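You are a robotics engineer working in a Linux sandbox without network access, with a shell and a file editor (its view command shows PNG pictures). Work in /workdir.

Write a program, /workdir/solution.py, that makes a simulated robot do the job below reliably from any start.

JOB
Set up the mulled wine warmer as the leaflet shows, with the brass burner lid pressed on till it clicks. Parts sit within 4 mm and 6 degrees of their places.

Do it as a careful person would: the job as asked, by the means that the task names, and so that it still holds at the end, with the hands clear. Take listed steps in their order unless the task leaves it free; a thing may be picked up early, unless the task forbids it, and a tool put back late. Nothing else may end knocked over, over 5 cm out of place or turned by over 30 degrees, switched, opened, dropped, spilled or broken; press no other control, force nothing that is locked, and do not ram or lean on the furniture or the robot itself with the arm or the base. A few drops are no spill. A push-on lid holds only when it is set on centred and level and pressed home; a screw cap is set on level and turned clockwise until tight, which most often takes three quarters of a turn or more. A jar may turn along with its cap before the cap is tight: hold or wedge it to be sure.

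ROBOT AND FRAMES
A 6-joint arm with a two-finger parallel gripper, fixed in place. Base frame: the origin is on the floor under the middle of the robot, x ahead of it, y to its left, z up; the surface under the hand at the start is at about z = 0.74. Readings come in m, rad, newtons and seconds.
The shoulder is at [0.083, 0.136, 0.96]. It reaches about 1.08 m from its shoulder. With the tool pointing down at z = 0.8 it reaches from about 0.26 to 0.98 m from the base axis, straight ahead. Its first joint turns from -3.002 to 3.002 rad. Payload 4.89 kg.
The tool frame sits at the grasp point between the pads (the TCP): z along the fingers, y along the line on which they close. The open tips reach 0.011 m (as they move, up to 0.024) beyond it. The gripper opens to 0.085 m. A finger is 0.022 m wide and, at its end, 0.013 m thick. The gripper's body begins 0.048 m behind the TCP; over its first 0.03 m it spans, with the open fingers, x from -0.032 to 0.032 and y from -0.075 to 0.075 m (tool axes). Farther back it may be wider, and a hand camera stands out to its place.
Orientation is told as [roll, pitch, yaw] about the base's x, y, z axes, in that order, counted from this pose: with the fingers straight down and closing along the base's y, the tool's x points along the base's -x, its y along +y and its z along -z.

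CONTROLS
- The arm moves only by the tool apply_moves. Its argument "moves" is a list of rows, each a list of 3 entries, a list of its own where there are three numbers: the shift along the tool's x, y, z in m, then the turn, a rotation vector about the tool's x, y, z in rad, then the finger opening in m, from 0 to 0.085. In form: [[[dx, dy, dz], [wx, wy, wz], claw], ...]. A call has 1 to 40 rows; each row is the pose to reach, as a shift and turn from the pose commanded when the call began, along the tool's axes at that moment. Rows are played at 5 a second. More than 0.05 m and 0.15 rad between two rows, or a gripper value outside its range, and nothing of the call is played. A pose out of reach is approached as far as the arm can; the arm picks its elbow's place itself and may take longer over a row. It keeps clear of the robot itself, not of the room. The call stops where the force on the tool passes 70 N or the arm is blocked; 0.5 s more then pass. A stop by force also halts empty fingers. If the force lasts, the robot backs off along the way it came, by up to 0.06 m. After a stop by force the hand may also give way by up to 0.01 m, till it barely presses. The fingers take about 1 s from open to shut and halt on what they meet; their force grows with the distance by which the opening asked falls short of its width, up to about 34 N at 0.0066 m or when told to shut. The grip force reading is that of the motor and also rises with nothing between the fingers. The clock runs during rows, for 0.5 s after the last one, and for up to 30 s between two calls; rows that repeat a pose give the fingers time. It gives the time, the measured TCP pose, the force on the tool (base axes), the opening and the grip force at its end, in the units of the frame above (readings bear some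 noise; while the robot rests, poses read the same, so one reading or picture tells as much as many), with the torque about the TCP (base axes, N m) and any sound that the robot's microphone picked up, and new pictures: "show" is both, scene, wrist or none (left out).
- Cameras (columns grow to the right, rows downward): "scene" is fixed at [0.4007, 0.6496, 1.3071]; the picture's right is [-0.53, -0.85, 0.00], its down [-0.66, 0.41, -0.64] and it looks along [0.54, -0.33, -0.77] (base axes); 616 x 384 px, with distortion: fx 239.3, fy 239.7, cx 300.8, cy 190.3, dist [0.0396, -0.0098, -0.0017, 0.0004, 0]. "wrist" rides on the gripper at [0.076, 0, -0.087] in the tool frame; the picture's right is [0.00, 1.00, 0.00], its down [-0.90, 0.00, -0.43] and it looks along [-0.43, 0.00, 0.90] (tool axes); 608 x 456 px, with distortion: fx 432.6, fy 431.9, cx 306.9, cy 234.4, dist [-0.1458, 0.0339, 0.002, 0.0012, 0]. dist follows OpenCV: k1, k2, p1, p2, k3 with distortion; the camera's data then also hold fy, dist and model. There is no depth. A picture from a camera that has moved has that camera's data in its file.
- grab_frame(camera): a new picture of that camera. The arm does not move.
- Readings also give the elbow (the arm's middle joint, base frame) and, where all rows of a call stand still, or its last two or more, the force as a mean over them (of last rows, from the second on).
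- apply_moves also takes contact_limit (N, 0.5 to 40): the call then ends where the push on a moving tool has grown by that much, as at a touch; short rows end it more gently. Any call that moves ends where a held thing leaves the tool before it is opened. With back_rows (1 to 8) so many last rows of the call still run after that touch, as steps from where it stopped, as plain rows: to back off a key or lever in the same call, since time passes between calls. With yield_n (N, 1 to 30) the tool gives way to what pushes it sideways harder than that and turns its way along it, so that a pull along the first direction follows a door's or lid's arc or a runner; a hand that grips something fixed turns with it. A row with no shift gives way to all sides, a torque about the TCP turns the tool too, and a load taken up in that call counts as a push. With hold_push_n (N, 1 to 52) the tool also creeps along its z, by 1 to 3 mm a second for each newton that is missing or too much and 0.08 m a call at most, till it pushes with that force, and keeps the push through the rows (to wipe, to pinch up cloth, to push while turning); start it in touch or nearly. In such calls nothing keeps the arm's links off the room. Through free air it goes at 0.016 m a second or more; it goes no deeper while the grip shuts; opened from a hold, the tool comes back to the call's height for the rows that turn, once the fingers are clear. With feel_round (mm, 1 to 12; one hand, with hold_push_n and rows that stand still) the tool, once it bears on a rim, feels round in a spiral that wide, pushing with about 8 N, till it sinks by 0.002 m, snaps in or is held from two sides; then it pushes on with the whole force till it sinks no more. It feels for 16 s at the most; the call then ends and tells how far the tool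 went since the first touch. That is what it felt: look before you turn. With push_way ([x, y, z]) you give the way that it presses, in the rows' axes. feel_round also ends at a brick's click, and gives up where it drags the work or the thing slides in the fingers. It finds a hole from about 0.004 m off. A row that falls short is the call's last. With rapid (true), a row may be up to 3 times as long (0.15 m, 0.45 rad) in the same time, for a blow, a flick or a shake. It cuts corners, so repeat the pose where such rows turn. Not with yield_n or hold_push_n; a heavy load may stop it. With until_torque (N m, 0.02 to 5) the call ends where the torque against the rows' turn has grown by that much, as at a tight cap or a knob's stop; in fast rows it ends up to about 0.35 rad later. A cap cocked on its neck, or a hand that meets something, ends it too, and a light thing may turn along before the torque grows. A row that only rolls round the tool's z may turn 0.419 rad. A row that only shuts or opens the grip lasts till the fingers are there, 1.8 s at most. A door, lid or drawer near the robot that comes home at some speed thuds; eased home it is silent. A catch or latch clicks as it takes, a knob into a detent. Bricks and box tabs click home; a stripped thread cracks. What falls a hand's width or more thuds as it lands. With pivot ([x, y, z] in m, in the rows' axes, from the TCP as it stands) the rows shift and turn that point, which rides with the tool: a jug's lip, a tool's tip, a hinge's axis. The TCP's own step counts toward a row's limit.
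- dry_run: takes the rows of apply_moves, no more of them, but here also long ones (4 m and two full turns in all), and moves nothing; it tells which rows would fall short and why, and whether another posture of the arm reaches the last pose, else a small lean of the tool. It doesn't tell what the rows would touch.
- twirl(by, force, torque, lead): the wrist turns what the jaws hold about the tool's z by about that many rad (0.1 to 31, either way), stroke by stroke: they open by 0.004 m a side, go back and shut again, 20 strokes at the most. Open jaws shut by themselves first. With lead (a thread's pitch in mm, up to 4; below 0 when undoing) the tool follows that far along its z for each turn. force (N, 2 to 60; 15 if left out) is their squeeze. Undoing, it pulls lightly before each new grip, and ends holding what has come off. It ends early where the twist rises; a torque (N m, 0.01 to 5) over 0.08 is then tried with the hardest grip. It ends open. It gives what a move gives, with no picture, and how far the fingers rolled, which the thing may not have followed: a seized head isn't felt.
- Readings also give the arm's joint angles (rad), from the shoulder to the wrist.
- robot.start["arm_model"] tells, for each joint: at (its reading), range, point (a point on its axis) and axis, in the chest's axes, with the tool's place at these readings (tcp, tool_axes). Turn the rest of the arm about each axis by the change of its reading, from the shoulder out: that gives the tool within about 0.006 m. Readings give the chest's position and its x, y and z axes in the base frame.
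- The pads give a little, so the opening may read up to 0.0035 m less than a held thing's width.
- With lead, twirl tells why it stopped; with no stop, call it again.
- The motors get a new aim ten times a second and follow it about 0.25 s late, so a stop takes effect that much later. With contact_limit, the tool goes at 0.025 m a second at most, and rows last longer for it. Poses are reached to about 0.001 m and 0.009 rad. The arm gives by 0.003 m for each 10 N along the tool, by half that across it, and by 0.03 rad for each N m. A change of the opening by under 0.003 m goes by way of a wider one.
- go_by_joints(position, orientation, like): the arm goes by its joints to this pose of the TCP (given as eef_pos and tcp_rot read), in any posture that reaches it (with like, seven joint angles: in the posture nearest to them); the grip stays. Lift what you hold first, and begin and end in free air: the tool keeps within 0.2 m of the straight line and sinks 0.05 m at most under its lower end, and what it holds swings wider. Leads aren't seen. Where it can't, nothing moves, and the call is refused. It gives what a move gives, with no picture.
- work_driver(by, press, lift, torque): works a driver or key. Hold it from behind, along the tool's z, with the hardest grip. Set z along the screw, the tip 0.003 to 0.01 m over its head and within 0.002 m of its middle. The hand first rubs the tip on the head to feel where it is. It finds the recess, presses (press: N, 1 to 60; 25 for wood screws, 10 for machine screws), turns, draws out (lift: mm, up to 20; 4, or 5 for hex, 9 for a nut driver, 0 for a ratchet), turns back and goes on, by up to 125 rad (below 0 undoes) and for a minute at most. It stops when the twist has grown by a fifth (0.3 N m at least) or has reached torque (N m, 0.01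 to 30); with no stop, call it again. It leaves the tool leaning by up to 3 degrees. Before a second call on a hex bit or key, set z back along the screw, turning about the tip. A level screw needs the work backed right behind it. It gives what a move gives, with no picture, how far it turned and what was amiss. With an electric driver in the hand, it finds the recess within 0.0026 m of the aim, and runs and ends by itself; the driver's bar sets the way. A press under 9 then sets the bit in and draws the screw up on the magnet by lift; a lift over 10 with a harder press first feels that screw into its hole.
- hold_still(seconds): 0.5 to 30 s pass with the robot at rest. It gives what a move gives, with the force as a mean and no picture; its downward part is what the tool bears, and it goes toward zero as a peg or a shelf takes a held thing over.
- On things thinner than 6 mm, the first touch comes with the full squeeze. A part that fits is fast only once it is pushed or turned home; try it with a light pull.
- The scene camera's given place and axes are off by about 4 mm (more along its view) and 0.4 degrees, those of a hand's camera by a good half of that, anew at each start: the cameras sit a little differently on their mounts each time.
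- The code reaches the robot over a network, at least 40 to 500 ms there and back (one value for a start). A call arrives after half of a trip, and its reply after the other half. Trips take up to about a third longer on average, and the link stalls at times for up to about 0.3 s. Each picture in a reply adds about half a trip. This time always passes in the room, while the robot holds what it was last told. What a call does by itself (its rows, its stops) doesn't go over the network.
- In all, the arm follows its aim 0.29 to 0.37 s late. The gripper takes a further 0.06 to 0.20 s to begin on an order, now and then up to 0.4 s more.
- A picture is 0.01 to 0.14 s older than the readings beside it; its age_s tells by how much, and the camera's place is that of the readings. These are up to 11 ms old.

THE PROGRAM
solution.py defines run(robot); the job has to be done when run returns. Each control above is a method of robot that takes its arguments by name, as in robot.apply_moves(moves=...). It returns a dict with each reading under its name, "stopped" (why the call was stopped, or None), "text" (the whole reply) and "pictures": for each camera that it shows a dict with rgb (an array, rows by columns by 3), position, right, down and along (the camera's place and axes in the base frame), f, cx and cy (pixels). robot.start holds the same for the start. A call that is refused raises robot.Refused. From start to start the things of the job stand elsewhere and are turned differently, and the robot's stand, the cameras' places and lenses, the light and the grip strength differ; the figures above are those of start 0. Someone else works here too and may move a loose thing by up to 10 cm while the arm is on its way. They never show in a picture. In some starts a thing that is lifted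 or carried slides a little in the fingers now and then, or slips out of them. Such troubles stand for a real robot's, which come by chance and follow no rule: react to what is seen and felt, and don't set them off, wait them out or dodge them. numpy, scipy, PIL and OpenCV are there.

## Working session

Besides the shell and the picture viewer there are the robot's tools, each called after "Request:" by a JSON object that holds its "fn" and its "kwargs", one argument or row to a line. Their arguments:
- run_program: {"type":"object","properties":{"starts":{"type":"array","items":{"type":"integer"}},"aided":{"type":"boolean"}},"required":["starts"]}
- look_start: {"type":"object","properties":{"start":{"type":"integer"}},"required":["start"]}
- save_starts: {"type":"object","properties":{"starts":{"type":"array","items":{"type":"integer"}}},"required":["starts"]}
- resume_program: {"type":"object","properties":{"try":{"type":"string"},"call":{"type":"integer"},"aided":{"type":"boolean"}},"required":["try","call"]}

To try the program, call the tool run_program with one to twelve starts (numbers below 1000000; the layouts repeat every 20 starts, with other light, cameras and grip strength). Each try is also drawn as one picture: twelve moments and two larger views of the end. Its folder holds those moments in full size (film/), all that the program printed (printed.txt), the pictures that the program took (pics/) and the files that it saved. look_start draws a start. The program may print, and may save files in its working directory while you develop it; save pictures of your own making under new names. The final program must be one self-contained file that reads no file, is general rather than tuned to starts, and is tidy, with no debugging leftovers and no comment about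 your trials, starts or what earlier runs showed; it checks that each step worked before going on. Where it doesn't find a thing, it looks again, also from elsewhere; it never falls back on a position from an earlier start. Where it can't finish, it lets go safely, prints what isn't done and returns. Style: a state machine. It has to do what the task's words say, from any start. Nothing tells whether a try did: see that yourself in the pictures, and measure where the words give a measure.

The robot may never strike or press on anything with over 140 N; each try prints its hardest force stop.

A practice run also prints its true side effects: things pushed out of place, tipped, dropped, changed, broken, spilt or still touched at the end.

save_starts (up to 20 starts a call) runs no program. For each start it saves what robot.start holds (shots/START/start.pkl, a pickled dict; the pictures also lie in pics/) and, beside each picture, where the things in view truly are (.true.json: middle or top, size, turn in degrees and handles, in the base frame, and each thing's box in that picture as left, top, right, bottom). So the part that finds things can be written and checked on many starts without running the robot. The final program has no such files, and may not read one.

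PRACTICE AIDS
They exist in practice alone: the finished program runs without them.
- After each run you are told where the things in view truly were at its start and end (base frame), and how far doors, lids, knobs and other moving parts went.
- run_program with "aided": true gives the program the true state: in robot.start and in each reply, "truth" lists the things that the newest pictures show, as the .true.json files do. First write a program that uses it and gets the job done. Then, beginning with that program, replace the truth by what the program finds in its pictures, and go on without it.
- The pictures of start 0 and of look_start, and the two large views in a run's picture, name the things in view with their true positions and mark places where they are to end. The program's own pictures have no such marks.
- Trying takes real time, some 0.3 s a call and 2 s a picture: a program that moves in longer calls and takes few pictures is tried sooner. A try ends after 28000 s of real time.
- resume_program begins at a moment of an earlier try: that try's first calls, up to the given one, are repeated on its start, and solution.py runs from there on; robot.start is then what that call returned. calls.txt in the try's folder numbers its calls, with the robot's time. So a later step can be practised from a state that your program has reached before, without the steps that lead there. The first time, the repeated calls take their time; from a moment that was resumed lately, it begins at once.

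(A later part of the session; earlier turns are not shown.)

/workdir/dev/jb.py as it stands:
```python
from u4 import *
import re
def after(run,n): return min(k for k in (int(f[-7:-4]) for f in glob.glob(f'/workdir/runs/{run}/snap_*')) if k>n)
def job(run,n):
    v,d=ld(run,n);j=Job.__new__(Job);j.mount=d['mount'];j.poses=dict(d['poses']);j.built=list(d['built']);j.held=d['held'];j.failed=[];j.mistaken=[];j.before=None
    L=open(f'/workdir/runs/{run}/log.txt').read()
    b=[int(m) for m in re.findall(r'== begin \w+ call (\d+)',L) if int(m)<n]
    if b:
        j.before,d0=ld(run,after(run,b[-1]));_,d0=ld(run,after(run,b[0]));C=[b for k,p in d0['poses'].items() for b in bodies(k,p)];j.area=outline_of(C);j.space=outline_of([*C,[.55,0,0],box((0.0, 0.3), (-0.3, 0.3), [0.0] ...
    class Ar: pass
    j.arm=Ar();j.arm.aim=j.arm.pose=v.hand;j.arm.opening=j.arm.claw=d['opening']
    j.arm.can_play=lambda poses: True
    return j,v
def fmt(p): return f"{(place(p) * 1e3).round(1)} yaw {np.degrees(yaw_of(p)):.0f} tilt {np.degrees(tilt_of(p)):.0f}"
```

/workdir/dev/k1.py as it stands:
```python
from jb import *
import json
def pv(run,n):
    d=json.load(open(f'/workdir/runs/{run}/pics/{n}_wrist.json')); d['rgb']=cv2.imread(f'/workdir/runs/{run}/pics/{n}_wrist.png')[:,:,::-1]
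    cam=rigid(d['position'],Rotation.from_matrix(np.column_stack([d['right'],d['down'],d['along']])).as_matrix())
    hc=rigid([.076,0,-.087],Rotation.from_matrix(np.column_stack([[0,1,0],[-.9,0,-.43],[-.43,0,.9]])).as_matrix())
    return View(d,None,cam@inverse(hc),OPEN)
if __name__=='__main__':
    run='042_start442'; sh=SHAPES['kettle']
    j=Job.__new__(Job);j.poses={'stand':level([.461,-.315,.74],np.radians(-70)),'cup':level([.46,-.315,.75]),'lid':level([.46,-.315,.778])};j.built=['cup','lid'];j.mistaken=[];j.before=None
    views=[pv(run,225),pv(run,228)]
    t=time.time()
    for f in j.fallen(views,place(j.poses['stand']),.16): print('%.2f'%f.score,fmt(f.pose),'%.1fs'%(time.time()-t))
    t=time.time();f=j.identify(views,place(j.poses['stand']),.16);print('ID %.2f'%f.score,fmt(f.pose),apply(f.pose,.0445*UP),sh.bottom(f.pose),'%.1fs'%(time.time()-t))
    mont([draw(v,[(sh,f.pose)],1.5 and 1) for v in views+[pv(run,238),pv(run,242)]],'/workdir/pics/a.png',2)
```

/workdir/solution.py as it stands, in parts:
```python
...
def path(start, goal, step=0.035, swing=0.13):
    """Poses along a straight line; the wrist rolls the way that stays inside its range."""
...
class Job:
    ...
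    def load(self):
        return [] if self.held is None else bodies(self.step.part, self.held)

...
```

Request:
{"fn": "run_program", "kwargs": {
  "starts": [460,461,462,463,464,465,466,467,468,469],
  "aided": false
}}

```text
start 460: the program ran to its end; ended at 455 s after 248 calls; force stops 0; side effects: none; picture: runs/047_start460/film.png
truly, at the start (base frame, m): iron warmer stand middle [0.527, 0.148, 0.825], turned 91.0 degrees; fuel cup middle [0.633, -0.074, 0.757], turned 119.0 degrees; copper kettle middle [0.571, 0.544, 0.784], turned 140.0 degrees; spice basket middle [0.543, 0.0, 0.769], turned 68.0 degrees; sugar cradle middle [0.69, -0.226, 0.748], turned -43.0 degrees; sugar loaf middle [0.713, 0.119, 0.791], turned -86.0 degrees; brass burner lid middle [0.399, 0.03, 0.751], turned 148.0 degrees
truly, at the end (base frame, m): iron warmer stand middle [0.527, 0.148, 0.825], turned 91.0 degrees; copper kettle middle [0.526, 0.149, 0.857], turned 91.0 degrees; spice basket middle [0.528, 0.148, 0.846], turned 136.0 degrees; sugar cradle middle [0.526, 0.149, 0.902], turned 91.0 degrees; sugar loaf middle [0.526, 0.149, 0.947], turned -85.0 degrees
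The mulled wine warmer is set up.

start 461: the program ran to its end; ended at 426 s after 266 calls; force stops 0; side effects: none; picture: runs/047_start461/film.png
truly, at the start (base frame, m): iron warmer stand middle [0.675, 0.204, 0.825], turned 5.0 degrees; fuel cup middle [0.5, -0.049, 0.757], turned -176.0 degrees; copper kettle middle [0.632, 0.425, 0.784], turned -146.0 degrees; spice basket middle [0.694, -0.223, 0.769], turned 88.0 degrees; sugar cradle middle [0.73, 0.01, 0.748], turned -73.0 degrees; sugar loaf middle [0.78, -0.228, 0.791], turned 175.0 degrees; brass burner lid middle [0.615, -0.189, 0.751], turned -120.0 degrees
truly, at the end (base frame, m): iron warmer stand middle [0.675, 0.204, 0.825], turned 5.0 degrees; fuel cup middle [0.675, 0.205, 0.767], turned -99.0 degrees; copper kettle middle [0.675, 0.204, 0.857], turned -175.0 degrees; spice basket middle [0.677, 0.205, 0.846], turned 124.0 degrees; sugar cradle middle [0.676, 0.205, 0.902], turned 5.0 degrees; sugar loaf middle [0.677, 0.205, 0.947], turned -145.0 degrees; leaflet middle [0.925, 0.092, 0.873], turned -87.0 degrees
The lid isn't between the fingers.
The lid has moved.
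The mulled wine warmer is set up.

start 462: the program ran to its end; ended at 529 s after 333 calls; force stops 0; side effects: none; picture: runs/047_start462/film.png
truly, at the start (base frame, m): iron warmer stand middle [0.461, -0.315, 0.825], turned -70.0 degrees; fuel cup middle [0.532, -0.521, 0.757], turned -125.0 degrees; copper kettle middle [0.714, -0.185, 0.784], turned 172.0 degrees; spice basket middle [0.299, -0.653, 0.769], turned -130.0 degrees; sugar cradle middle [0.43, -0.813, 0.748], turned 128.0 degrees; sugar loaf middle [0.451, -0.547, 0.791], turned -126.0 degrees; brass burner lid middle [0.349, -0.422, 0.751], turned 143.0 degrees
truly, at the end (base frame, m): iron warmer stand middle [0.461, -0.315, 0.825], turned -70.0 degrees; copper kettle middle [0.461, -0.314, 0.857], turned 110.0 degrees; spice basket middle [0.461, -0.315, 0.846], turned -105.0 degrees; sugar cradle middle [0.46, -0.313, 0.902], turned 110.0 degrees; sugar loaf middle [0.46, -0.313, 0.947], turned -110.0 degrees
The cup slipped out of the fingers.
The lid slipped out of the fingers.
The kettle has moved.
The mulled wine warmer is set up.

start 463: the program ran to its end; ended at 391 s after 240 calls; force stops 0; side effects: none; picture: runs/047_start463/film.png
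truly, at the start (base frame, m): iron warmer stand middle [0.78, -0.106, 0.825], turned 23.0 degrees; fuel cup middle [0.608, -0.47, 0.757], turned -48.0 degrees; copper kettle middle [0.932, -0.203, 0.784], turned -137.0 degrees; spice basket middle [0.42, -0.52, 0.769], turned -175.0 degrees; sugar cradle middle [0.549, -0.268, 0.748], turned 54.0 degrees; sugar loaf middle [0.622, -0.58, 0.791], turned 50.0 degrees; brass burner lid middle [0.772, -0.337, 0.751], turned -82.0 degrees
truly, at the end (base frame, m): iron warmer stand middle [0.78, -0.106, 0.825], turned 23.0 degrees; fuel cup middle [0.78, -0.106, 0.767], turned -14.0 degrees; copper kettle middle [0.78, -0.106, 0.857], turned -157.0 degrees; spice basket middle [0.781, -0.106, 0.846], turned -138.0 degrees; sugar cradle middle [0.78, -0.107, 0.902], turned -157.0 degrees; sugar loaf middle [0.78, -0.106, 0.947], turned 85.0 degrees
The mulled wine warmer is set up.

start 464: the program ran to its end; ended at 411 s after 256 calls; force stops 0; side effects: none; picture: runs/047_start464/film.png
truly, at the start (base frame, m): iron warmer stand middle [0.532, -0.439, 0.825], turned -149.0 degrees; fuel cup middle [0.356, -0.4, 0.757], turned -93.0 degrees; copper kettle middle [0.718, -0.223, 0.784], turned 87.0 degrees; spice basket middle [0.205, -0.44, 0.769], turned -16.0 degrees; sugar cradle middle [0.318, -0.592, 0.748], turned -146.0 degrees; sugar loaf middle [0.533, -0.816, 0.791], turned 83.0 degrees; brass burner lid middle [0.241, -0.761, 0.751], turned 84.0 degrees
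truly, at the end (base frame, m): iron warmer stand middle [0.532, -0.439, 0.825], turned -149.0 degrees; copper kettle middle [0.531, -0.439, 0.857], turned 30.0 degrees; spice basket middle [0.532, -0.439, 0.846], turned 52.0 degrees; sugar cradle middle [0.531, -0.439, 0.902], turned 31.0 degrees; sugar loaf middle [0.531, -0.44, 0.947], turned 30.0 degrees; leaflet middle [0.766, -0.647, 0.873], turned -146.0 degrees
The lid isn't between the fingers.
The lid has moved.
The mulled wine warmer is set up.

start 465: the program ran to its end; ended at 389 s after 242 calls; force stops 0; side effects: none; picture: runs/047_start465/film.png
truly, at the start (base frame, m): iron warmer stand middle [0.291, -0.568, 0.825], turned -65.0 degrees; fuel cup middle [0.11, -0.388, 0.757], turned 154.0 degrees; copper kettle middle [0.56, -0.489, 0.784], turned -139.0 degrees; spice basket middle [0.099, -0.747, 0.769], turned 27.0 degrees; sugar cradle middle [0.025, -0.633, 0.748], turned 157.0 degrees; sugar loaf middle [-0.123, -0.765, 0.791], turned -18.0 degrees; brass burner lid middle [0.057, -0.504, 0.751], turned 77.0 degrees
truly, at the end (base frame, m): iron warmer stand middle [0.291, -0.568, 0.825], turned -65.0 degrees; copper kettle middle [0.291, -0.567, 0.857], turned -66.0 degrees; spice basket middle [0.291, -0.568, 0.846], turned 50.0 degrees; sugar cradle middle [0.29, -0.568, 0.902], turned 115.0 degrees; sugar loaf middle [0.29, -0.568, 0.947], turned 9.0 degrees
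The mulled wine warmer is set up.

start 466: the program ran to its end; ended at 746 s after 380 calls; force stops 0; side effects: none; picture: runs/047_start466/film.png
truly, at the start (base frame, m): iron warmer stand middle [0.542, -0.333, 0.825], turned -39.0 degrees; fuel cup middle [0.386, -0.435, 0.757], turned -47.0 degrees; copper kettle middle [0.768, -0.192, 0.784], turned 66.0 degrees; spice basket middle [0.315, -0.497, 0.769], turned -136.0 degrees; sugar cradle middle [0.315, -0.627, 0.748], turned 37.0 degrees; sugar loaf middle [0.568, -0.533, 0.791], turned -27.0 degrees; brass burner lid middle [0.47, -0.658, 0.751], turned 141.0 degrees
truly, at the end (base frame, m): iron warmer stand middle [0.542, -0.333, 0.825], turned -39.0 degrees; copper kettle middle [0.542, -0.332, 0.857], turned 141.0 degrees; spice basket middle [0.542, -0.332, 0.846], turned 153.0 degrees; sugar cradle middle [0.541, -0.332, 0.902], turned 141.0 degrees; sugar loaf middle [0.541, -0.332, 0.947], turned -19.0 degrees; leaflet middle [0.813, -0.535, 0.873], turned -135.0 degrees
The basket slipped out of the fingers.
The basket has moved.
The basket has moved.
There is no room to grasp the basket.
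The basket has moved.
The basket has moved.
The basket was set down for a new hold.
The basket was set down for a new hold.
The mulled wine warmer is set up.

start 467: the program ran to its end; ended at 475 s after 256 calls; force stops 0; side effects: none; picture: runs/047_start467/film.png
truly, at the start (base frame, m): iron warmer stand middle [0.599, -0.243, 0.825], turned 70.0 degrees; fuel cup middle [0.405, -0.305, 0.757], turned -53.0 degrees; copper kettle middle [0.845, -0.135, 0.784], turned 112.0 degrees; spice basket middle [0.504, -0.611, 0.769], turned -162.0 degrees; sugar cradle middle [0.603, -0.509, 0.748], turned -168.0 degrees; sugar loaf middle [0.483, -0.708, 0.791], turned 50.0 degrees; brass burner lid middle [0.263, -0.465, 0.751], turned 55.0 degrees
truly, at the end (base frame, m): iron warmer stand middle [0.6, -0.243, 0.825], turned 70.0 degrees; copper kettle middle [0.6, -0.242, 0.857], turned 70.0 degrees; spice basket middle [0.601, -0.241, 0.846], turned -160.0 degrees; sugar cradle middle [0.6, -0.242, 0.902], turned 70.0 degrees; sugar loaf middle [0.601, -0.242, 0.947], turned 78.0 degrees
The mulled wine warmer is set up.

start 468: the program ran to its end; ended at 457 s after 293 calls; force stops 0; side effects: none; picture: runs/047_start468/film.png
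truly, at the start (base frame, m): iron warmer stand middle [0.51, -0.363, 0.825], turned 142.0 degrees; fuel cup middle [0.463, -0.659, 0.757], turned 148.0 degrees; copper kettle middle [0.807, -0.331, 0.784], turned 34.0 degrees; spice basket middle [0.523, -0.727, 0.769], turned 101.0 degrees; sugar cradle middle [0.6, -0.545, 0.748], turned -105.0 degrees; sugar loaf middle [0.588, -0.775, 0.791], turned -93.0 degrees; brass burner lid middle [0.347, -0.563, 0.751], turned -138.0 degrees
truly, at the end (base frame, m): iron warmer stand middle [0.51, -0.363, 0.825], turned 142.0 degrees; copper kettle middle [0.51, -0.363, 0.857], turned -37.0 degrees; spice basket middle [0.511, -0.363, 0.846], turned 110.0 degrees; sugar cradle middle [0.511, -0.364, 0.902], turned -38.0 degrees; sugar loaf middle [0.511, -0.364, 0.947], turned -84.0 degrees
The lid isn't between the fingers.
The lid has moved.
The kettle slipped out of the fingers.
The mulled wine warmer is set up.

start 469: the program ran to its end; ended at 432 s after 228 calls; force stops 0; side effects: none; picture: runs/047_start469/film.png
truly, at the start (base frame, m): iron warmer stand middle [0.552, -0.411, 0.825], turned 126.0 degrees; fuel cup middle [0.382, -0.425, 0.757], turned -40.0 degrees; copper kettle middle [0.774, -0.317, 0.784], turned -141.0 degrees; spice basket middle [0.37, -0.85, 0.769], turned -162.0 degrees; sugar cradle middle [0.424, -0.649, 0.748], turned -118.0 degrees; sugar loaf middle [0.354, -0.572, 0.791], turned -12.0 degrees; brass burner lid middle [0.472, -0.766, 0.751], turned -36.0 degrees
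truly, at the end (base frame, m): iron warmer stand middle [0.552, -0.411, 0.825], turned 126.0 degrees; copper kettle middle [0.551, -0.411, 0.857], turned 126.0 degrees; spice basket middle [0.552, -0.41, 0.846], turned -139.0 degrees; sugar cradle middle [0.552, -0.41, 0.902], turned -54.0 degrees; sugar loaf middle [0.551, -0.41, 0.947], turned 8.0 degrees; leaflet middle [0.796, -0.623, 0.873], turned -131.0 degrees
The mulled wine warmer is set up.
```

Request:
{"fn": "run_program", "kwargs": {
  "starts": [470,471,472,473,474,475,476,477,478,479],
  "aided": false
}}

```text
start 470: the program ran to its end; ended at 587 s after 305 calls; force stops 0; side effects: none; picture: runs/048_start470/film.png
truly, at the start (base frame, m): iron warmer stand middle [0.481, -0.387, 0.825], turned 129.0 degrees; fuel cup middle [0.349, -0.563, 0.757], turned 142.0 degrees; copper kettle middle [0.739, -0.286, 0.784], turned -142.0 degrees; spice basket middle [0.489, -0.581, 0.769], turned 64.0 degrees; sugar cradle middle [0.253, -0.521, 0.748], turned 46.0 degrees; sugar loaf middle [0.619, -0.522, 0.791], turned -16.0 degrees; brass burner lid middle [0.286, -0.688, 0.751], turned 9.0 degrees
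truly, at the end (base frame, m): iron warmer stand middle [0.481, -0.387, 0.825], turned 129.0 degrees; copper kettle middle [0.481, -0.387, 0.857], turned 129.0 degrees; spice basket middle [0.482, -0.387, 0.846], turned 73.0 degrees; sugar cradle middle [0.481, -0.386, 0.902], turned 129.0 degrees; sugar loaf middle [0.481, -0.387, 0.947], turned 116.0 degrees
The kettle has moved.
The loaf slipped out of the fingers.
The loaf was set down for a new hold.
The mulled wine warmer is set up.

start 471: the program ran to its end; ended at 589 s after 361 calls; force stops 0; side effects: none; picture: runs/048_start471/film.png
truly, at the start (base frame, m): iron warmer stand middle [0.501, -0.247, 0.825], turned 154.0 degrees; fuel cup middle [0.709, -0.247, 0.757], turned 58.0 degrees; copper kettle middle [0.778, -0.076, 0.784], turned -2.0 degrees; spice basket middle [0.406, -0.375, 0.769], turned 105.0 degrees; sugar cradle middle [0.44, -0.617, 0.748], turned -106.0 degrees; sugar loaf middle [0.543, -0.48, 0.791], turned -33.0 degrees; brass burner lid middle [0.672, -0.343, 0.751], turned -91.0 degrees
truly, at the end (base frame, m): iron warmer stand middle [0.501, -0.247, 0.825], turned 154.0 degrees; fuel cup middle [0.5, -0.247, 0.767], turned 11.0 degrees; copper kettle middle [0.778, -0.076, 0.784], turned -2.0 degrees; spice basket middle [0.406, -0.375, 0.769], turned 105.0 degrees; sugar cradle middle [0.44, -0.617, 0.748], turned -106.0 degrees; sugar loaf middle [0.543, -0.48, 0.791], turned -33.0 degrees; brass burner lid middle [0.672, -0.343, 0.751], turned -91.0 degrees
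The lid wasn't found.
The lid wasn't found.
The lid wasn't found.
The lid wasn't found.
Not done: the burner lid pressed onto the cup; the kettle in the forks; the spice basket in the kettle's ring; the sugar cradle across the kettle; the sugar loaf in the cradle.

start 472: the program ran to its end; ended at 388 s after 234 calls; force stops 0; side effects: none; picture: runs/048_start472/film.png
truly, at the start (base frame, m): iron warmer stand middle [0.596, 0.26, 0.825], turned -87.0 degrees; fuel cup middle [0.532, -0.082, 0.757], turned -64.0 degrees; copper kettle middle [0.55, 0.494, 0.784], turned 9.0 degrees; spice basket middle [0.646, -0.128, 0.769], turned -76.0 degrees; sugar cradle middle [0.44, 0.084, 0.748], turned -179.0 degrees; sugar loaf middle [0.636, 0.064, 0.791], turned 166.0 degrees; brass burner lid middle [0.472, 0.193, 0.751], turned 39.0 degrees; leaflet middle [0.93, 0.202, 0.873], turned -88.0 degrees
truly, at the end (base frame, m): iron warmer stand middle [0.596, 0.26, 0.825], turned -87.0 degrees; fuel cup middle [0.595, 0.261, 0.767], turned 9.0 degrees; copper kettle middle [0.596, 0.261, 0.857], turned -87.0 degrees; spice basket middle [0.596, 0.26, 0.846], turned -13.0 degrees; sugar cradle middle [0.596, 0.261, 0.902], turned -87.0 degrees; sugar loaf middle [0.596, 0.261, 0.947], turned -150.0 degrees; brass burner lid middle [0.595, 0.261, 0.789], turned -13.0 degrees; leaflet middle [0.93, 0.202, 0.873], turned -88.0 degrees
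The mulled wine warmer is set up.

start 473: the program ran to its end; ended at 564 s after 315 calls; force stops 0; side effects: none; picture: runs/048_start473/film.png
truly, at the start (base frame, m): iron warmer stand middle [0.546, -0.286, 0.825], turned 139.0 degrees; fuel cup middle [0.764, -0.373, 0.757], turned 25.0 degrees; copper kettle middle [1.011, -0.196, 0.784], turned -32.0 degrees; spice basket middle [0.437, -0.658, 0.769], turned 172.0 degrees; sugar cradle middle [0.647, -0.485, 0.748], turned -89.0 degrees; sugar loaf middle [0.39, -0.582, 0.791], turned -119.0 degrees; brass burner lid middle [0.359, -0.402, 0.751], turned -141.0 degrees
truly, at the end (base frame, m): iron warmer stand middle [0.546, -0.286, 0.825], turned 139.0 degrees; fuel cup middle [0.547, -0.286, 0.767], turned -55.0 degrees; copper kettle middle [0.547, -0.286, 0.857], turned -41.0 degrees; spice basket middle [0.548, -0.286, 0.846], turned -166.0 degrees; sugar cradle middle [0.547, -0.287, 0.902], turned -41.0 degrees; sugar loaf middle [0.547, -0.287, 0.947], turned -83.0 degrees
The cup isn't between the fingers.
The cup has moved.
The cup slipped out of the fingers.
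The lid slipped out of the fingers.
The mulled wine warmer is set up.

start 474: the program ran to its end; ended at 485 s after 278 calls; force stops 0; side effects: none; picture: runs/048_start474/film.png
truly, at the start (base frame, m): iron warmer stand middle [0.47, -0.342, 0.825], turned 133.0 degrees; fuel cup middle [0.278, -0.586, 0.757], turned -168.0 degrees; copper kettle middle [0.69, -0.204, 0.784], turned 145.0 degrees; spice basket middle [0.432, -0.703, 0.769], turned 139.0 degrees; sugar cradle middle [0.449, -0.566, 0.748], turned -31.0 degrees; sugar loaf middle [0.337, -0.731, 0.791], turned 37.0 degrees; brass burner lid middle [0.556, -0.804, 0.751], turned 24.0 degrees
truly, at the end (base frame, m): iron warmer stand middle [0.47, -0.342, 0.825], turned 133.0 degrees; copper kettle middle [0.47, -0.342, 0.857], turned 134.0 degrees; spice basket middle [0.469, -0.343, 0.846], turned 112.0 degrees; sugar cradle middle [0.47, -0.342, 0.902], turned -47.0 degrees; sugar loaf middle [0.47, -0.342, 0.947], turned 51.0 degrees
The lid needs another hold.
The lid was set down for a new hold.
The mulled wine warmer is set up.

start 475: the program ran to its end; ended at 872 s after 451 calls; force stops 0; side effects: none; picture: runs/048_start475/film.png
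truly, at the start (base frame, m): iron warmer stand middle [0.474, 0.075, 0.825], turned 97.0 degrees; fuel cup middle [0.77, -0.22, 0.757], turned 55.0 degrees; copper kettle middle [0.621, 0.311, 0.784], turned -12.0 degrees; spice basket middle [0.506, -0.259, 0.769], turned 95.0 degrees; sugar cradle middle [0.626, -0.051, 0.748], turned 83.0 degrees; sugar loaf middle [0.653, -0.229, 0.791], turned -6.0 degrees; brass burner lid middle [0.457, -0.119, 0.751], turned -125.0 degrees; leaflet middle [0.946, 0.035, 0.873], turned -91.0 degrees
truly, at the end (base frame, m): iron warmer stand middle [0.474, 0.075, 0.825], turned 97.0 degrees; fuel cup middle [0.473, 0.076, 0.767], turned 55.0 degrees; copper kettle middle [0.473, 0.075, 0.857], turned -83.0 degrees; spice basket middle [0.473, 0.074, 0.846], turned -99.0 degrees; sugar cradle middle [0.473, 0.075, 0.902], turned 96.0 degrees; sugar loaf middle [0.473, 0.075, 0.947], turned 18.0 degrees
The cup slipped out of the fingers.
The kettle has moved.
The kettle has moved.
The basket slipped out of the fingers.
The basket has moved.
The basket slipped out of the fingers.
The basket was set down for a new hold.
The basket was set down for a new hold.
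The mulled wine warmer is set up.

start 476: the program ran to its end; ended at 478 s after 253 calls; force stops 0; side effects: none; picture: runs/048_start476/film.png
truly, at the start (base frame, m): iron warmer stand middle [0.531, 0.23, 0.825], turned -59.0 degrees; fuel cup middle [0.469, 0.064, 0.757], turned -118.0 degrees; copper kettle middle [0.691, 0.563, 0.784], turned 101.0 degrees; spice basket middle [0.698, 0.074, 0.769], turned 72.0 degrees; sugar cradle middle [0.696, 0.227, 0.748], turned -80.0 degrees; sugar loaf middle [0.445, -0.048, 0.791], turned 106.0 degrees; brass burner lid middle [0.615, -0.101, 0.751], turned 36.0 degrees
truly, at the end (base frame, m): iron warmer stand middle [0.531, 0.23, 0.825], turned -59.0 degrees; fuel cup middle [0.533, 0.229, 0.767], turned -160.0 degrees; copper kettle middle [0.531, 0.229, 0.857], turned 121.0 degrees; spice basket middle [0.53, 0.23, 0.846], turned 64.0 degrees; sugar cradle middle [0.531, 0.229, 0.902], turned -59.0 degrees; sugar loaf middle [0.532, 0.228, 0.947], turned 147.0 degrees
The kettle has moved.
The mulled wine warmer is set up.

start 477: the program ran to its end; ended at 492 s after 260 calls; force stops 0; side effects: none; picture: runs/048_start477/film.png
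truly, at the start (base frame, m): iron warmer stand middle [0.541, 0.097, 0.825], turned -140.0 degrees; fuel cup middle [0.735, 0.014, 0.757], turned -89.0 degrees; copper kettle middle [0.663, 0.419, 0.784], turned -163.0 degrees; spice basket middle [0.607, -0.166, 0.769], turned 119.0 degrees; sugar cradle middle [0.72, -0.332, 0.748], turned -44.0 degrees; sugar loaf middle [0.77, -0.074, 0.791], turned 14.0 degrees; brass burner lid middle [0.482, -0.077, 0.751], turned 71.0 degrees
truly, at the end (base frame, m): iron warmer stand middle [0.541, 0.097, 0.825], turned -140.0 degrees; fuel cup middle [0.541, 0.096, 0.767], turned -110.0 degrees; copper kettle middle [0.541, 0.097, 0.857], turned -140.0 degrees; spice basket middle [0.541, 0.096, 0.846], turned 140.0 degrees; sugar cradle middle [0.541, 0.095, 0.902], turned 40.0 degrees; sugar loaf middle [0.541, 0.095, 0.947], turned 27.0 degrees; brass burner lid middle [0.541, 0.096, 0.789], turned 95.0 degrees
The cup slipped out of the fingers.
The mulled wine warmer is set up.

start 478: the program ran to its end; ended at 495 s after 295 calls; force stops 0; side effects: none; picture: runs/048_start478/film.png
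truly, at the start (base frame, m): iron warmer stand middle [0.346, -0.419, 0.825], turned 151.0 degrees; fuel cup middle [0.457, -0.612, 0.757], turned 2.0 degrees; copper kettle middle [0.66, -0.259, 0.784], turned -67.0 degrees; spice basket middle [0.194, -0.664, 0.769], turned 160.0 degrees; sugar cradle middle [0.534, -0.489, 0.748], turned -129.0 degrees; sugar loaf middle [0.287, -0.795, 0.791], turned -106.0 degrees; brass burner lid middle [0.325, -0.613, 0.751], turned 174.0 degrees
truly, at the end (base frame, m): iron warmer stand middle [0.346, -0.419, 0.825], turned 151.0 degrees; copper kettle middle [0.345, -0.419, 0.857], turned -28.0 degrees; spice basket middle [0.346, -0.419, 0.846], turned -174.0 degrees; sugar cradle middle [0.347, -0.419, 0.902], turned -29.0 degrees; sugar loaf middle [0.347, -0.419, 0.947], turned -97.0 degrees
The loaf slipped out of the fingers.
The mulled wine warmer is set up.

start 479: the program ran to its end; ended at 441 s after 265 calls; force stops 0; side effects: none; picture: runs/048_start479/film.png
truly, at the start (base frame, m): iron warmer stand middle [0.498, 0.246, 0.825], turned -145.0 degrees; fuel cup middle [0.703, 0.32, 0.757], turned -131.0 degrees; copper kettle middle [0.579, 0.481, 0.784], turned -13.0 degrees; spice basket middle [0.621, 0.03, 0.769], turned 156.0 degrees; sugar cradle middle [0.647, -0.107, 0.748], turned 85.0 degrees; sugar loaf middle [0.707, 0.171, 0.791], turned 141.0 degrees; brass burner lid middle [0.698, 0.088, 0.751], turned -74.0 degrees
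truly, at the end (base frame, m): iron warmer stand middle [0.498, 0.246, 0.825], turned -145.0 degrees; fuel cup middle [0.498, 0.247, 0.767], turned -146.0 degrees; copper kettle middle [0.498, 0.246, 0.857], turned 35.0 degrees; spice basket middle [0.499, 0.248, 0.846], turned -174.0 degrees; sugar cradle middle [0.499, 0.247, 0.902], turned -145.0 degrees; sugar loaf middle [0.499, 0.247, 0.947], turned 161.0 degrees
The cup slipped out of the fingers.
The mulled wine warmer is set up.
```

View /workdir/runs/047_start466/film.png

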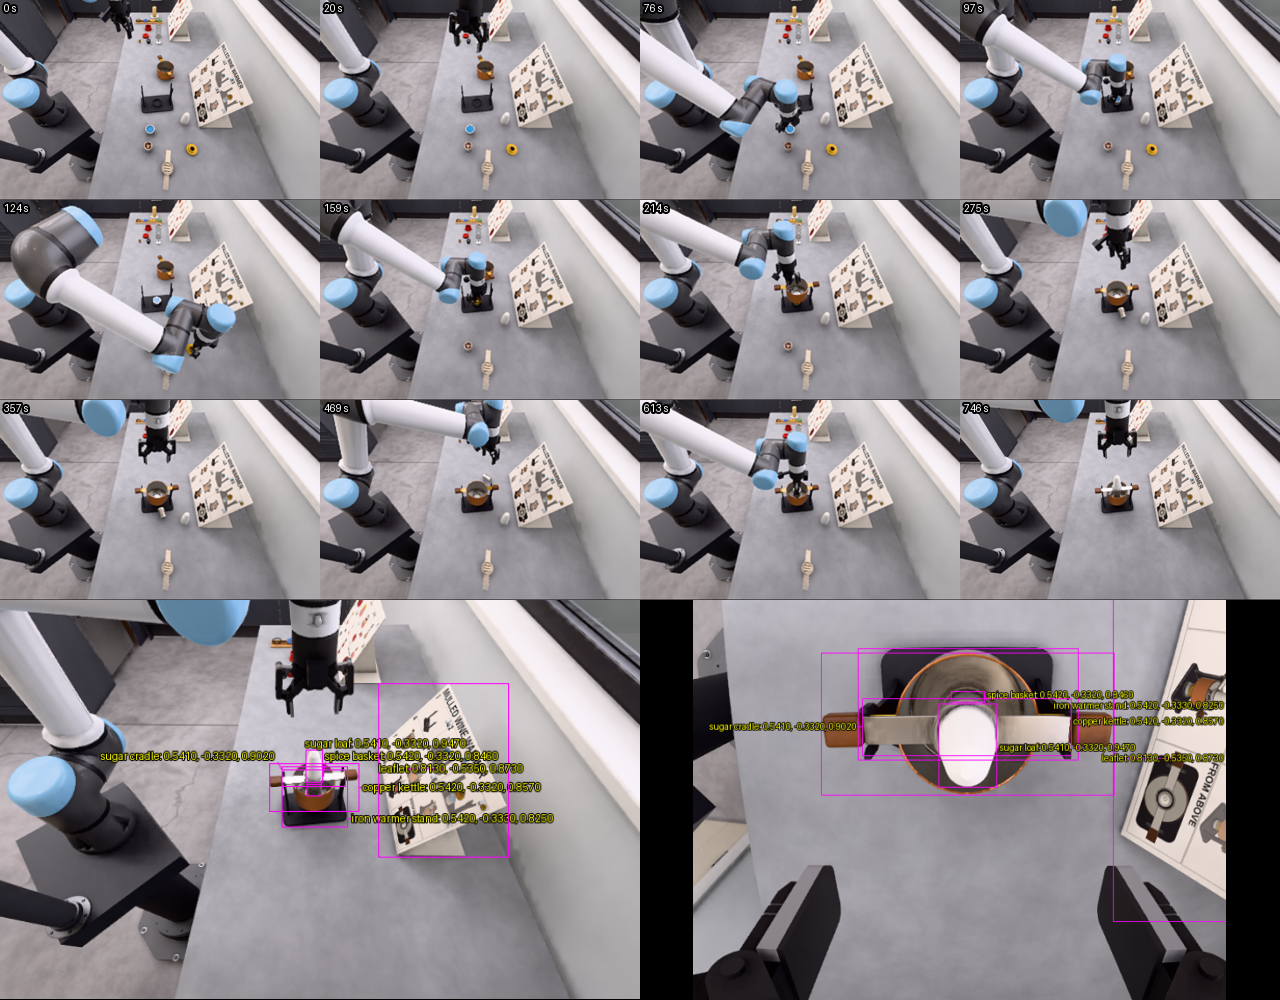

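View /workdir/runs/048_start471/film.png

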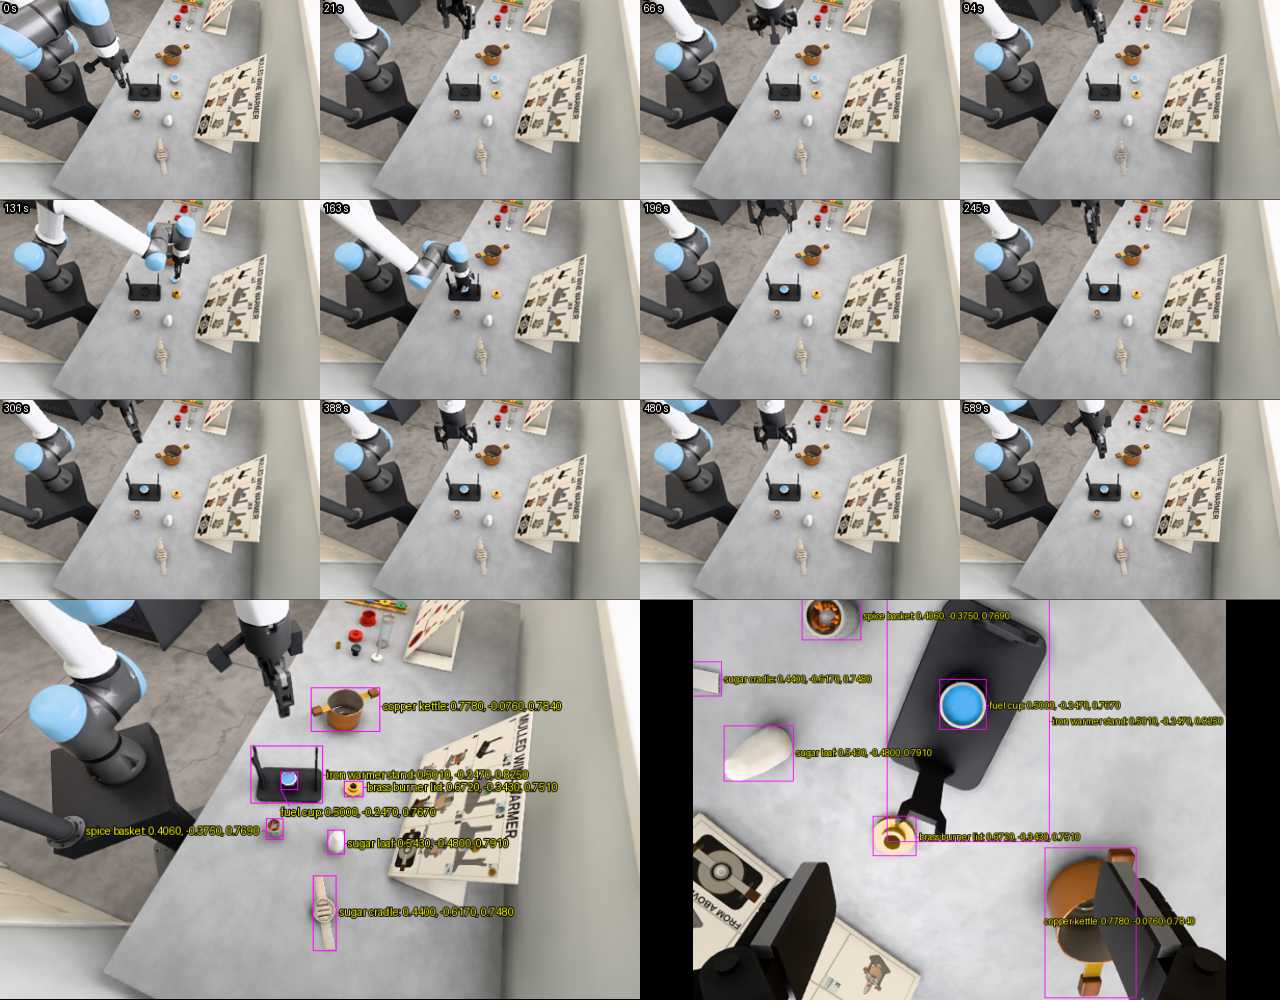

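```bash
cd /workdir && ls runs/048_start471 runs/048_start471/pics | head -40; ls runs/048_start471/pics | wc -l; head -30 runs/048_start471/calls.txt | cut -c1-160; cat mont.py; ls dev; cat dev/ed.py; cat dev/k6.py; cat devlib.py | head -60
```

```text
runs/048_start471:
calls.txt
film
film.png
pics
printed.txt
solution.py

runs/048_start471/pics:
000_scene.json
000_scene.png
000_wrist.json
000_wrist.png
001_scene.json
001_scene.png
005_wrist.json
005_wrist.png
008_wrist.json
008_wrist.png
012_wrist.json
012_wrist.png
015_wrist.json
015_wrist.png
019_wrist.json
019_wrist.png
023_wrist.json
023_wrist.png
027_wrist.json
027_wrist.png
030_wrist.json
030_wrist.png
034_wrist.json
034_wrist.png
038_wrist.json
038_wrist.png
041_wrist.json
041_wrist.png
045_wrist.json
045_wrist.png
049_wrist.json
164
1 0.2 s grab_frame
2 1.9 s dry_run
3 5.8 s apply_moves
4 6.0 s grab_frame
5 6.4 s dry_run
6 9.7 s apply_moves
7 9.8 s grab_frame
8 10.2 s dry_run
9 13.5 s apply_moves
10 13.6 s grab_frame
11 14.1 s dry_run
12 17.3 s apply_moves
13 17.5 s grab_frame
14 17.9 s dry_run
15 21.1 s apply_moves
16 21.3 s grab_frame
17 45.9 s dry_run
18 48.8 s apply_moves
19 49.0 s grab_frame
20 49.6 s dry_run
21 52.8 s apply_moves
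22 53.0 s grab_frame
23 53.7 s dry_run
24 57.0 s apply_moves
25 57.1 s grab_frame
26 58.1 s dry_run
27 61.4 s apply_moves
28 61.5 s grab_frame
29 62.5 s dry_run
30 65.8 s apply_moves
import cv2,numpy as np,sys
def mont(files,out,cols=3,scale=1.0):
    ims=[cv2.imread(f) if isinstance(f,str) else f for f in files]
    h=max(i.shape[0] for i in ims);w=max(i.shape[1] for i in ims)
    rows=(len(ims)+cols-1)//cols
    M=np.zeros((rows*h,cols*w,3),np.uint8)
    for k,i in enumerate(ims):
        M[k//cols*h:k//cols*h+i.shape[0],k%cols*w:k%cols*w+i.shape[1]]=i
    if scale!=1: M=cv2.resize(M,None,fx=scale,fy=scale,interpolation=cv2.INTER_AREA if scale<1 else cv2.INTER_CUBIC)
    cv2.imwrite(out,M)
if __name__=='__main__':
    mont(sys.argv[4:],sys.argv[1],int(sys.argv[2]),float(sys.argv[3]))
cal.pkl
cal.py
ct.py
dr.py
drops.py
ds.py
e1.py
ed.py
ex.py
f1.py
f2.py
fp1.py
g1.py
g2.py
g3.py
h1.py
inhand.py
jb.py
k1.py
k10.py
k2.py
k3.py
k4.py
k5.py
k6.py
k7.py
k8.py
k9.py
m1.py
m2.py
m3.py
m4.py
m5.py
marg.py
mc.py
meas.py
o0
o1
odd.pkl
offs.py
p1.pkl
pfit.py
pr1.py
real.py
sm.py
snapper.py
t1.py
t2.py
t3.py
t4.py
t5.py
t6.py
t7.py
t8.py
t9.py
tail.py
u1.py
u10.py
u11.py
u2.py
u3.py
u4.py
u5.py
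u6.py
u7.py
u8.py
u9.py
v1.py
v2.py
v3.py
v4.py
v5.py
w1.py
w2.py
w3.py
zscan.py
def sub(f,a,b,cnt=1):
    f='/workdir/'+f;s=open(f).read(); assert a in s,(f,a); open(f,'w').write(s.replace(a,b,cnt))
def between(f,a,b,new):
    f='/workdir/'+f;s=open(f).read(); i=s.index(a); j=s.index(b,i) if b else len(s); open(f,'w').write(s[:i]+new+s[j:])
A,B,C,D,E_,F,G=['src/'+n+'.py' for n in 'a_base b_arm c_shapes d_vision e_finder f_plan g_job'.split()]
T='dev/tail.py'
from k1 import *
def case(run,part,pat,k=0):
    L=open(f'/workdir/runs/{run}/log.txt').read(); i=[m.start() for m in re.finditer(pat,L)][k]
    n0=int(re.findall(rf'== search {part} call (\d+)',L[:i])[-1]); spot=None
    m=re.findall(r'p=\[([^\]]*)\]',L[:L.rindex('== recover',0,i)]); spot=np.array(eval(m[-1]))
    a=after(run,n0);b=after(run,a);j,v=job(run,b);j.poses.pop(part,0);return j,[ld(run,a)[0],v],spot
CASES=[('044_start442','kettle',r'LANDED kettle.*tilt 32'),('025_start60','kettle',r'LANDED kettle.*tilt 30'),('044_start443','kettle',r'LANDED kettle.*tilt 29'),('041_start426','cradle',r'LANDED cradle'),('044_start446','kettle',r'LANDED kettle.*tilt 89'),('041_start422','kettle',r'LANDED kettle')]
if __name__=='__main__':
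    ims=[]
    for run,part,pat in CASES[3:5]:
        j,views,spot=case(run,part,pat);T=views[0].truth.get(part) or views[1].truth[part];sh=SHAPES[part];print(run,T['centre'],T['tilt'],'spot',spot.round(3))
        best=None
        for tilts in (None,[0.55],[0.85]):
            t=time.time();S=[]
            for f in j.fallen(views,spot,.16,tilts):
                S.append(f)
                if f.score>=CERTAIN: break
            S.sort(key=lambda f:-f.score);print('  ',tilts,[(round(f.score,2),int(1e3*np.linalg.norm(apply(f.pose,T['size'][2]/2*UP)-T['centre'])),int(np.degrees(tilt_of(f.pose)))) for f in S[:4]],'%.0fs'%(time.time()-t))
            best=best_of(S+[best]*bool(best),1)
            if best and best.score>=SURE: break
        ims+=[draw(v,[(sh,best.pose)] if best else [],1) for v in views]
    mont(ims,'/workdir/pics/a.png',4,.6)
import numpy as np, cv2, pickle, json
from scipy.spatial.transform import Rotation as Rot
R0=np.diag([-1.,1.,-1.])
def rot_of(rpy): return Rot.from_euler('xyz',rpy).as_matrix()@R0
def rpy_of(R): return Rot.from_matrix(R@R0.T).as_euler('xyz')
CAM_P=np.array([0.076,0,-0.087]); a_=np.arctan2(.429,.9033)
CAM_R=np.array([[0,1,0],[-np.cos(a_),0,-np.sin(a_)],[-np.sin(a_),0,np.cos(a_)]]).T
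class Arm:
    def __init__(s,robot):
        s.r=robot; s.last=robot.start; s.claw=min(0.085,robot.start['opening']); s.n=0; s.log=[]
    @property
    def p(s): return np.array(s.last['eef_pos'])
    @property
    def R(s): return rot_of(s.last['tcp_rot'])
    def rows(s,p,R,claw,step=0.045,ang=0.14):
        d=s.R.T@(np.array(p)-s.p); w=Rot.from_matrix(s.R.T@R).as_rotvec()
        n=max(1,int(np.ceil(max(np.linalg.norm(d)/step,np.linalg.norm(w)/ang))))
        return [[list(map(float,d*k/n)),list(map(float,w*k/n)),float(claw)] for k in range(1,n+1)]
    def go(s,p,R=None,claw=None,step=0.045,ang=0.14,hold=0,**kw):
        R=s.R if R is None else R
        if claw is not None: s.claw=claw
        while True:
            rows=s.rows(p,R,s.claw,step,ang); rows+= [rows[-1]]*hold
            if len(rows)<=40: break
            s.last=s.r.apply_moves(moves=rows[:30])
        s.last=s.r.apply_moves(moves=rows,**kw)
        if s.last['stopped']: print('STOP',s.last['stopped'])
        return s.last
    def snap(s,name,cam='wrist'):
        o=s.r.grab_frame(camera=cam)
        pic=o['pictures'][cam]
        pickle.dump(dict(pic=pic,p=s.p,R=s.R,truth=o.get('truth'),opening=s.last['opening']),open(f'snap_{name}.pkl','wb'))
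        cv2.imwrite(f'snap_{name}.png',pic['rgb'][:,:,::-1])
        return o
def look_pose(eye,target,down_hint):
    al=np.array(target,float)-eye; al/=np.linalg.norm(al)
    dn=np.array(down_hint,float); dn-=al*(dn@al); dn/=np.linalg.norm(dn)
    Rc=np.array([np.cross(dn,al),dn,al]).T
    R=Rc@CAM_R.T
    return np.array(eye)-R@CAM_P,R
```

```bash
cd /workdir && cat dev/k1.py | head -60; cat runs/048_start471/pics/012_wrist.json; cat > dev/n1.py <<'E'
import sys,json,glob,time
sys.path.insert(0,'/workdir')
from solution import *
from mont import mont
def loadv(f):
    m=json.load(open(f[:-4]+'.json'))
    m=m.get('camera',m)
    pic=dict(m); pic['rgb']=cv2.imread(f)[:,:,::-1].copy()
    return pic
E
```

```text
from jb import *
import json
def pv(run,n):
    d=json.load(open(f'/workdir/runs/{run}/pics/{n}_wrist.json')); d['rgb']=cv2.imread(f'/workdir/runs/{run}/pics/{n}_wrist.png')[:,:,::-1]
    cam=rigid(d['position'],Rotation.from_matrix(np.column_stack([d['right'],d['down'],d['along']])).as_matrix())
    hc=rigid([.076,0,-.087],Rotation.from_matrix(np.column_stack([[0,1,0],[-.9,0,-.43],[-.43,0,.9]])).as_matrix())
    return View(d,None,cam@inverse(hc),OPEN)
if __name__=='__main__':
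    run='042_start442'; sh=SHAPES['kettle']
    j=Job.__new__(Job);j.poses={'stand':level([.461,-.315,.74],np.radians(-70)),'cup':level([.46,-.315,.75]),'lid':level([.46,-.315,.778])};j.built=['cup','lid'];j.mistaken=[];j.before=None
    views=[pv(run,225),pv(run,228)]
    t=time.time()
    for f in j.fallen(views,place(j.poses['stand']),.16): print('%.2f'%f.score,fmt(f.pose),'%.1fs'%(time.time()-t))
    t=time.time();f=j.identify(views,place(j.poses['stand']),.16);print('ID %.2f'%f.score,fmt(f.pose),apply(f.pose,.0445*UP),sh.bottom(f.pose),'%.1fs'%(time.time()-t))
    mont([draw(v,[(sh,f.pose)],1.5 and 1) for v in views+[pv(run,238),pv(run,242)]],'/workdir/pics/a.png',2)
{"position": [0.4522, -0.1636, 1.2291], "right": [0.82, 0.5724, 0.002], "down": [0.4496, -0.6461, 0.6168], "along": [0.3543, -0.505, -0.7871], "f": 432.6, "cx": 306.9, "cy": 234.4, "fy": 431.9, "dist": [-0.1458, 0.0339, 0.002, 0.0012, 0], "model": "radial", "age_s": 0.081}
```

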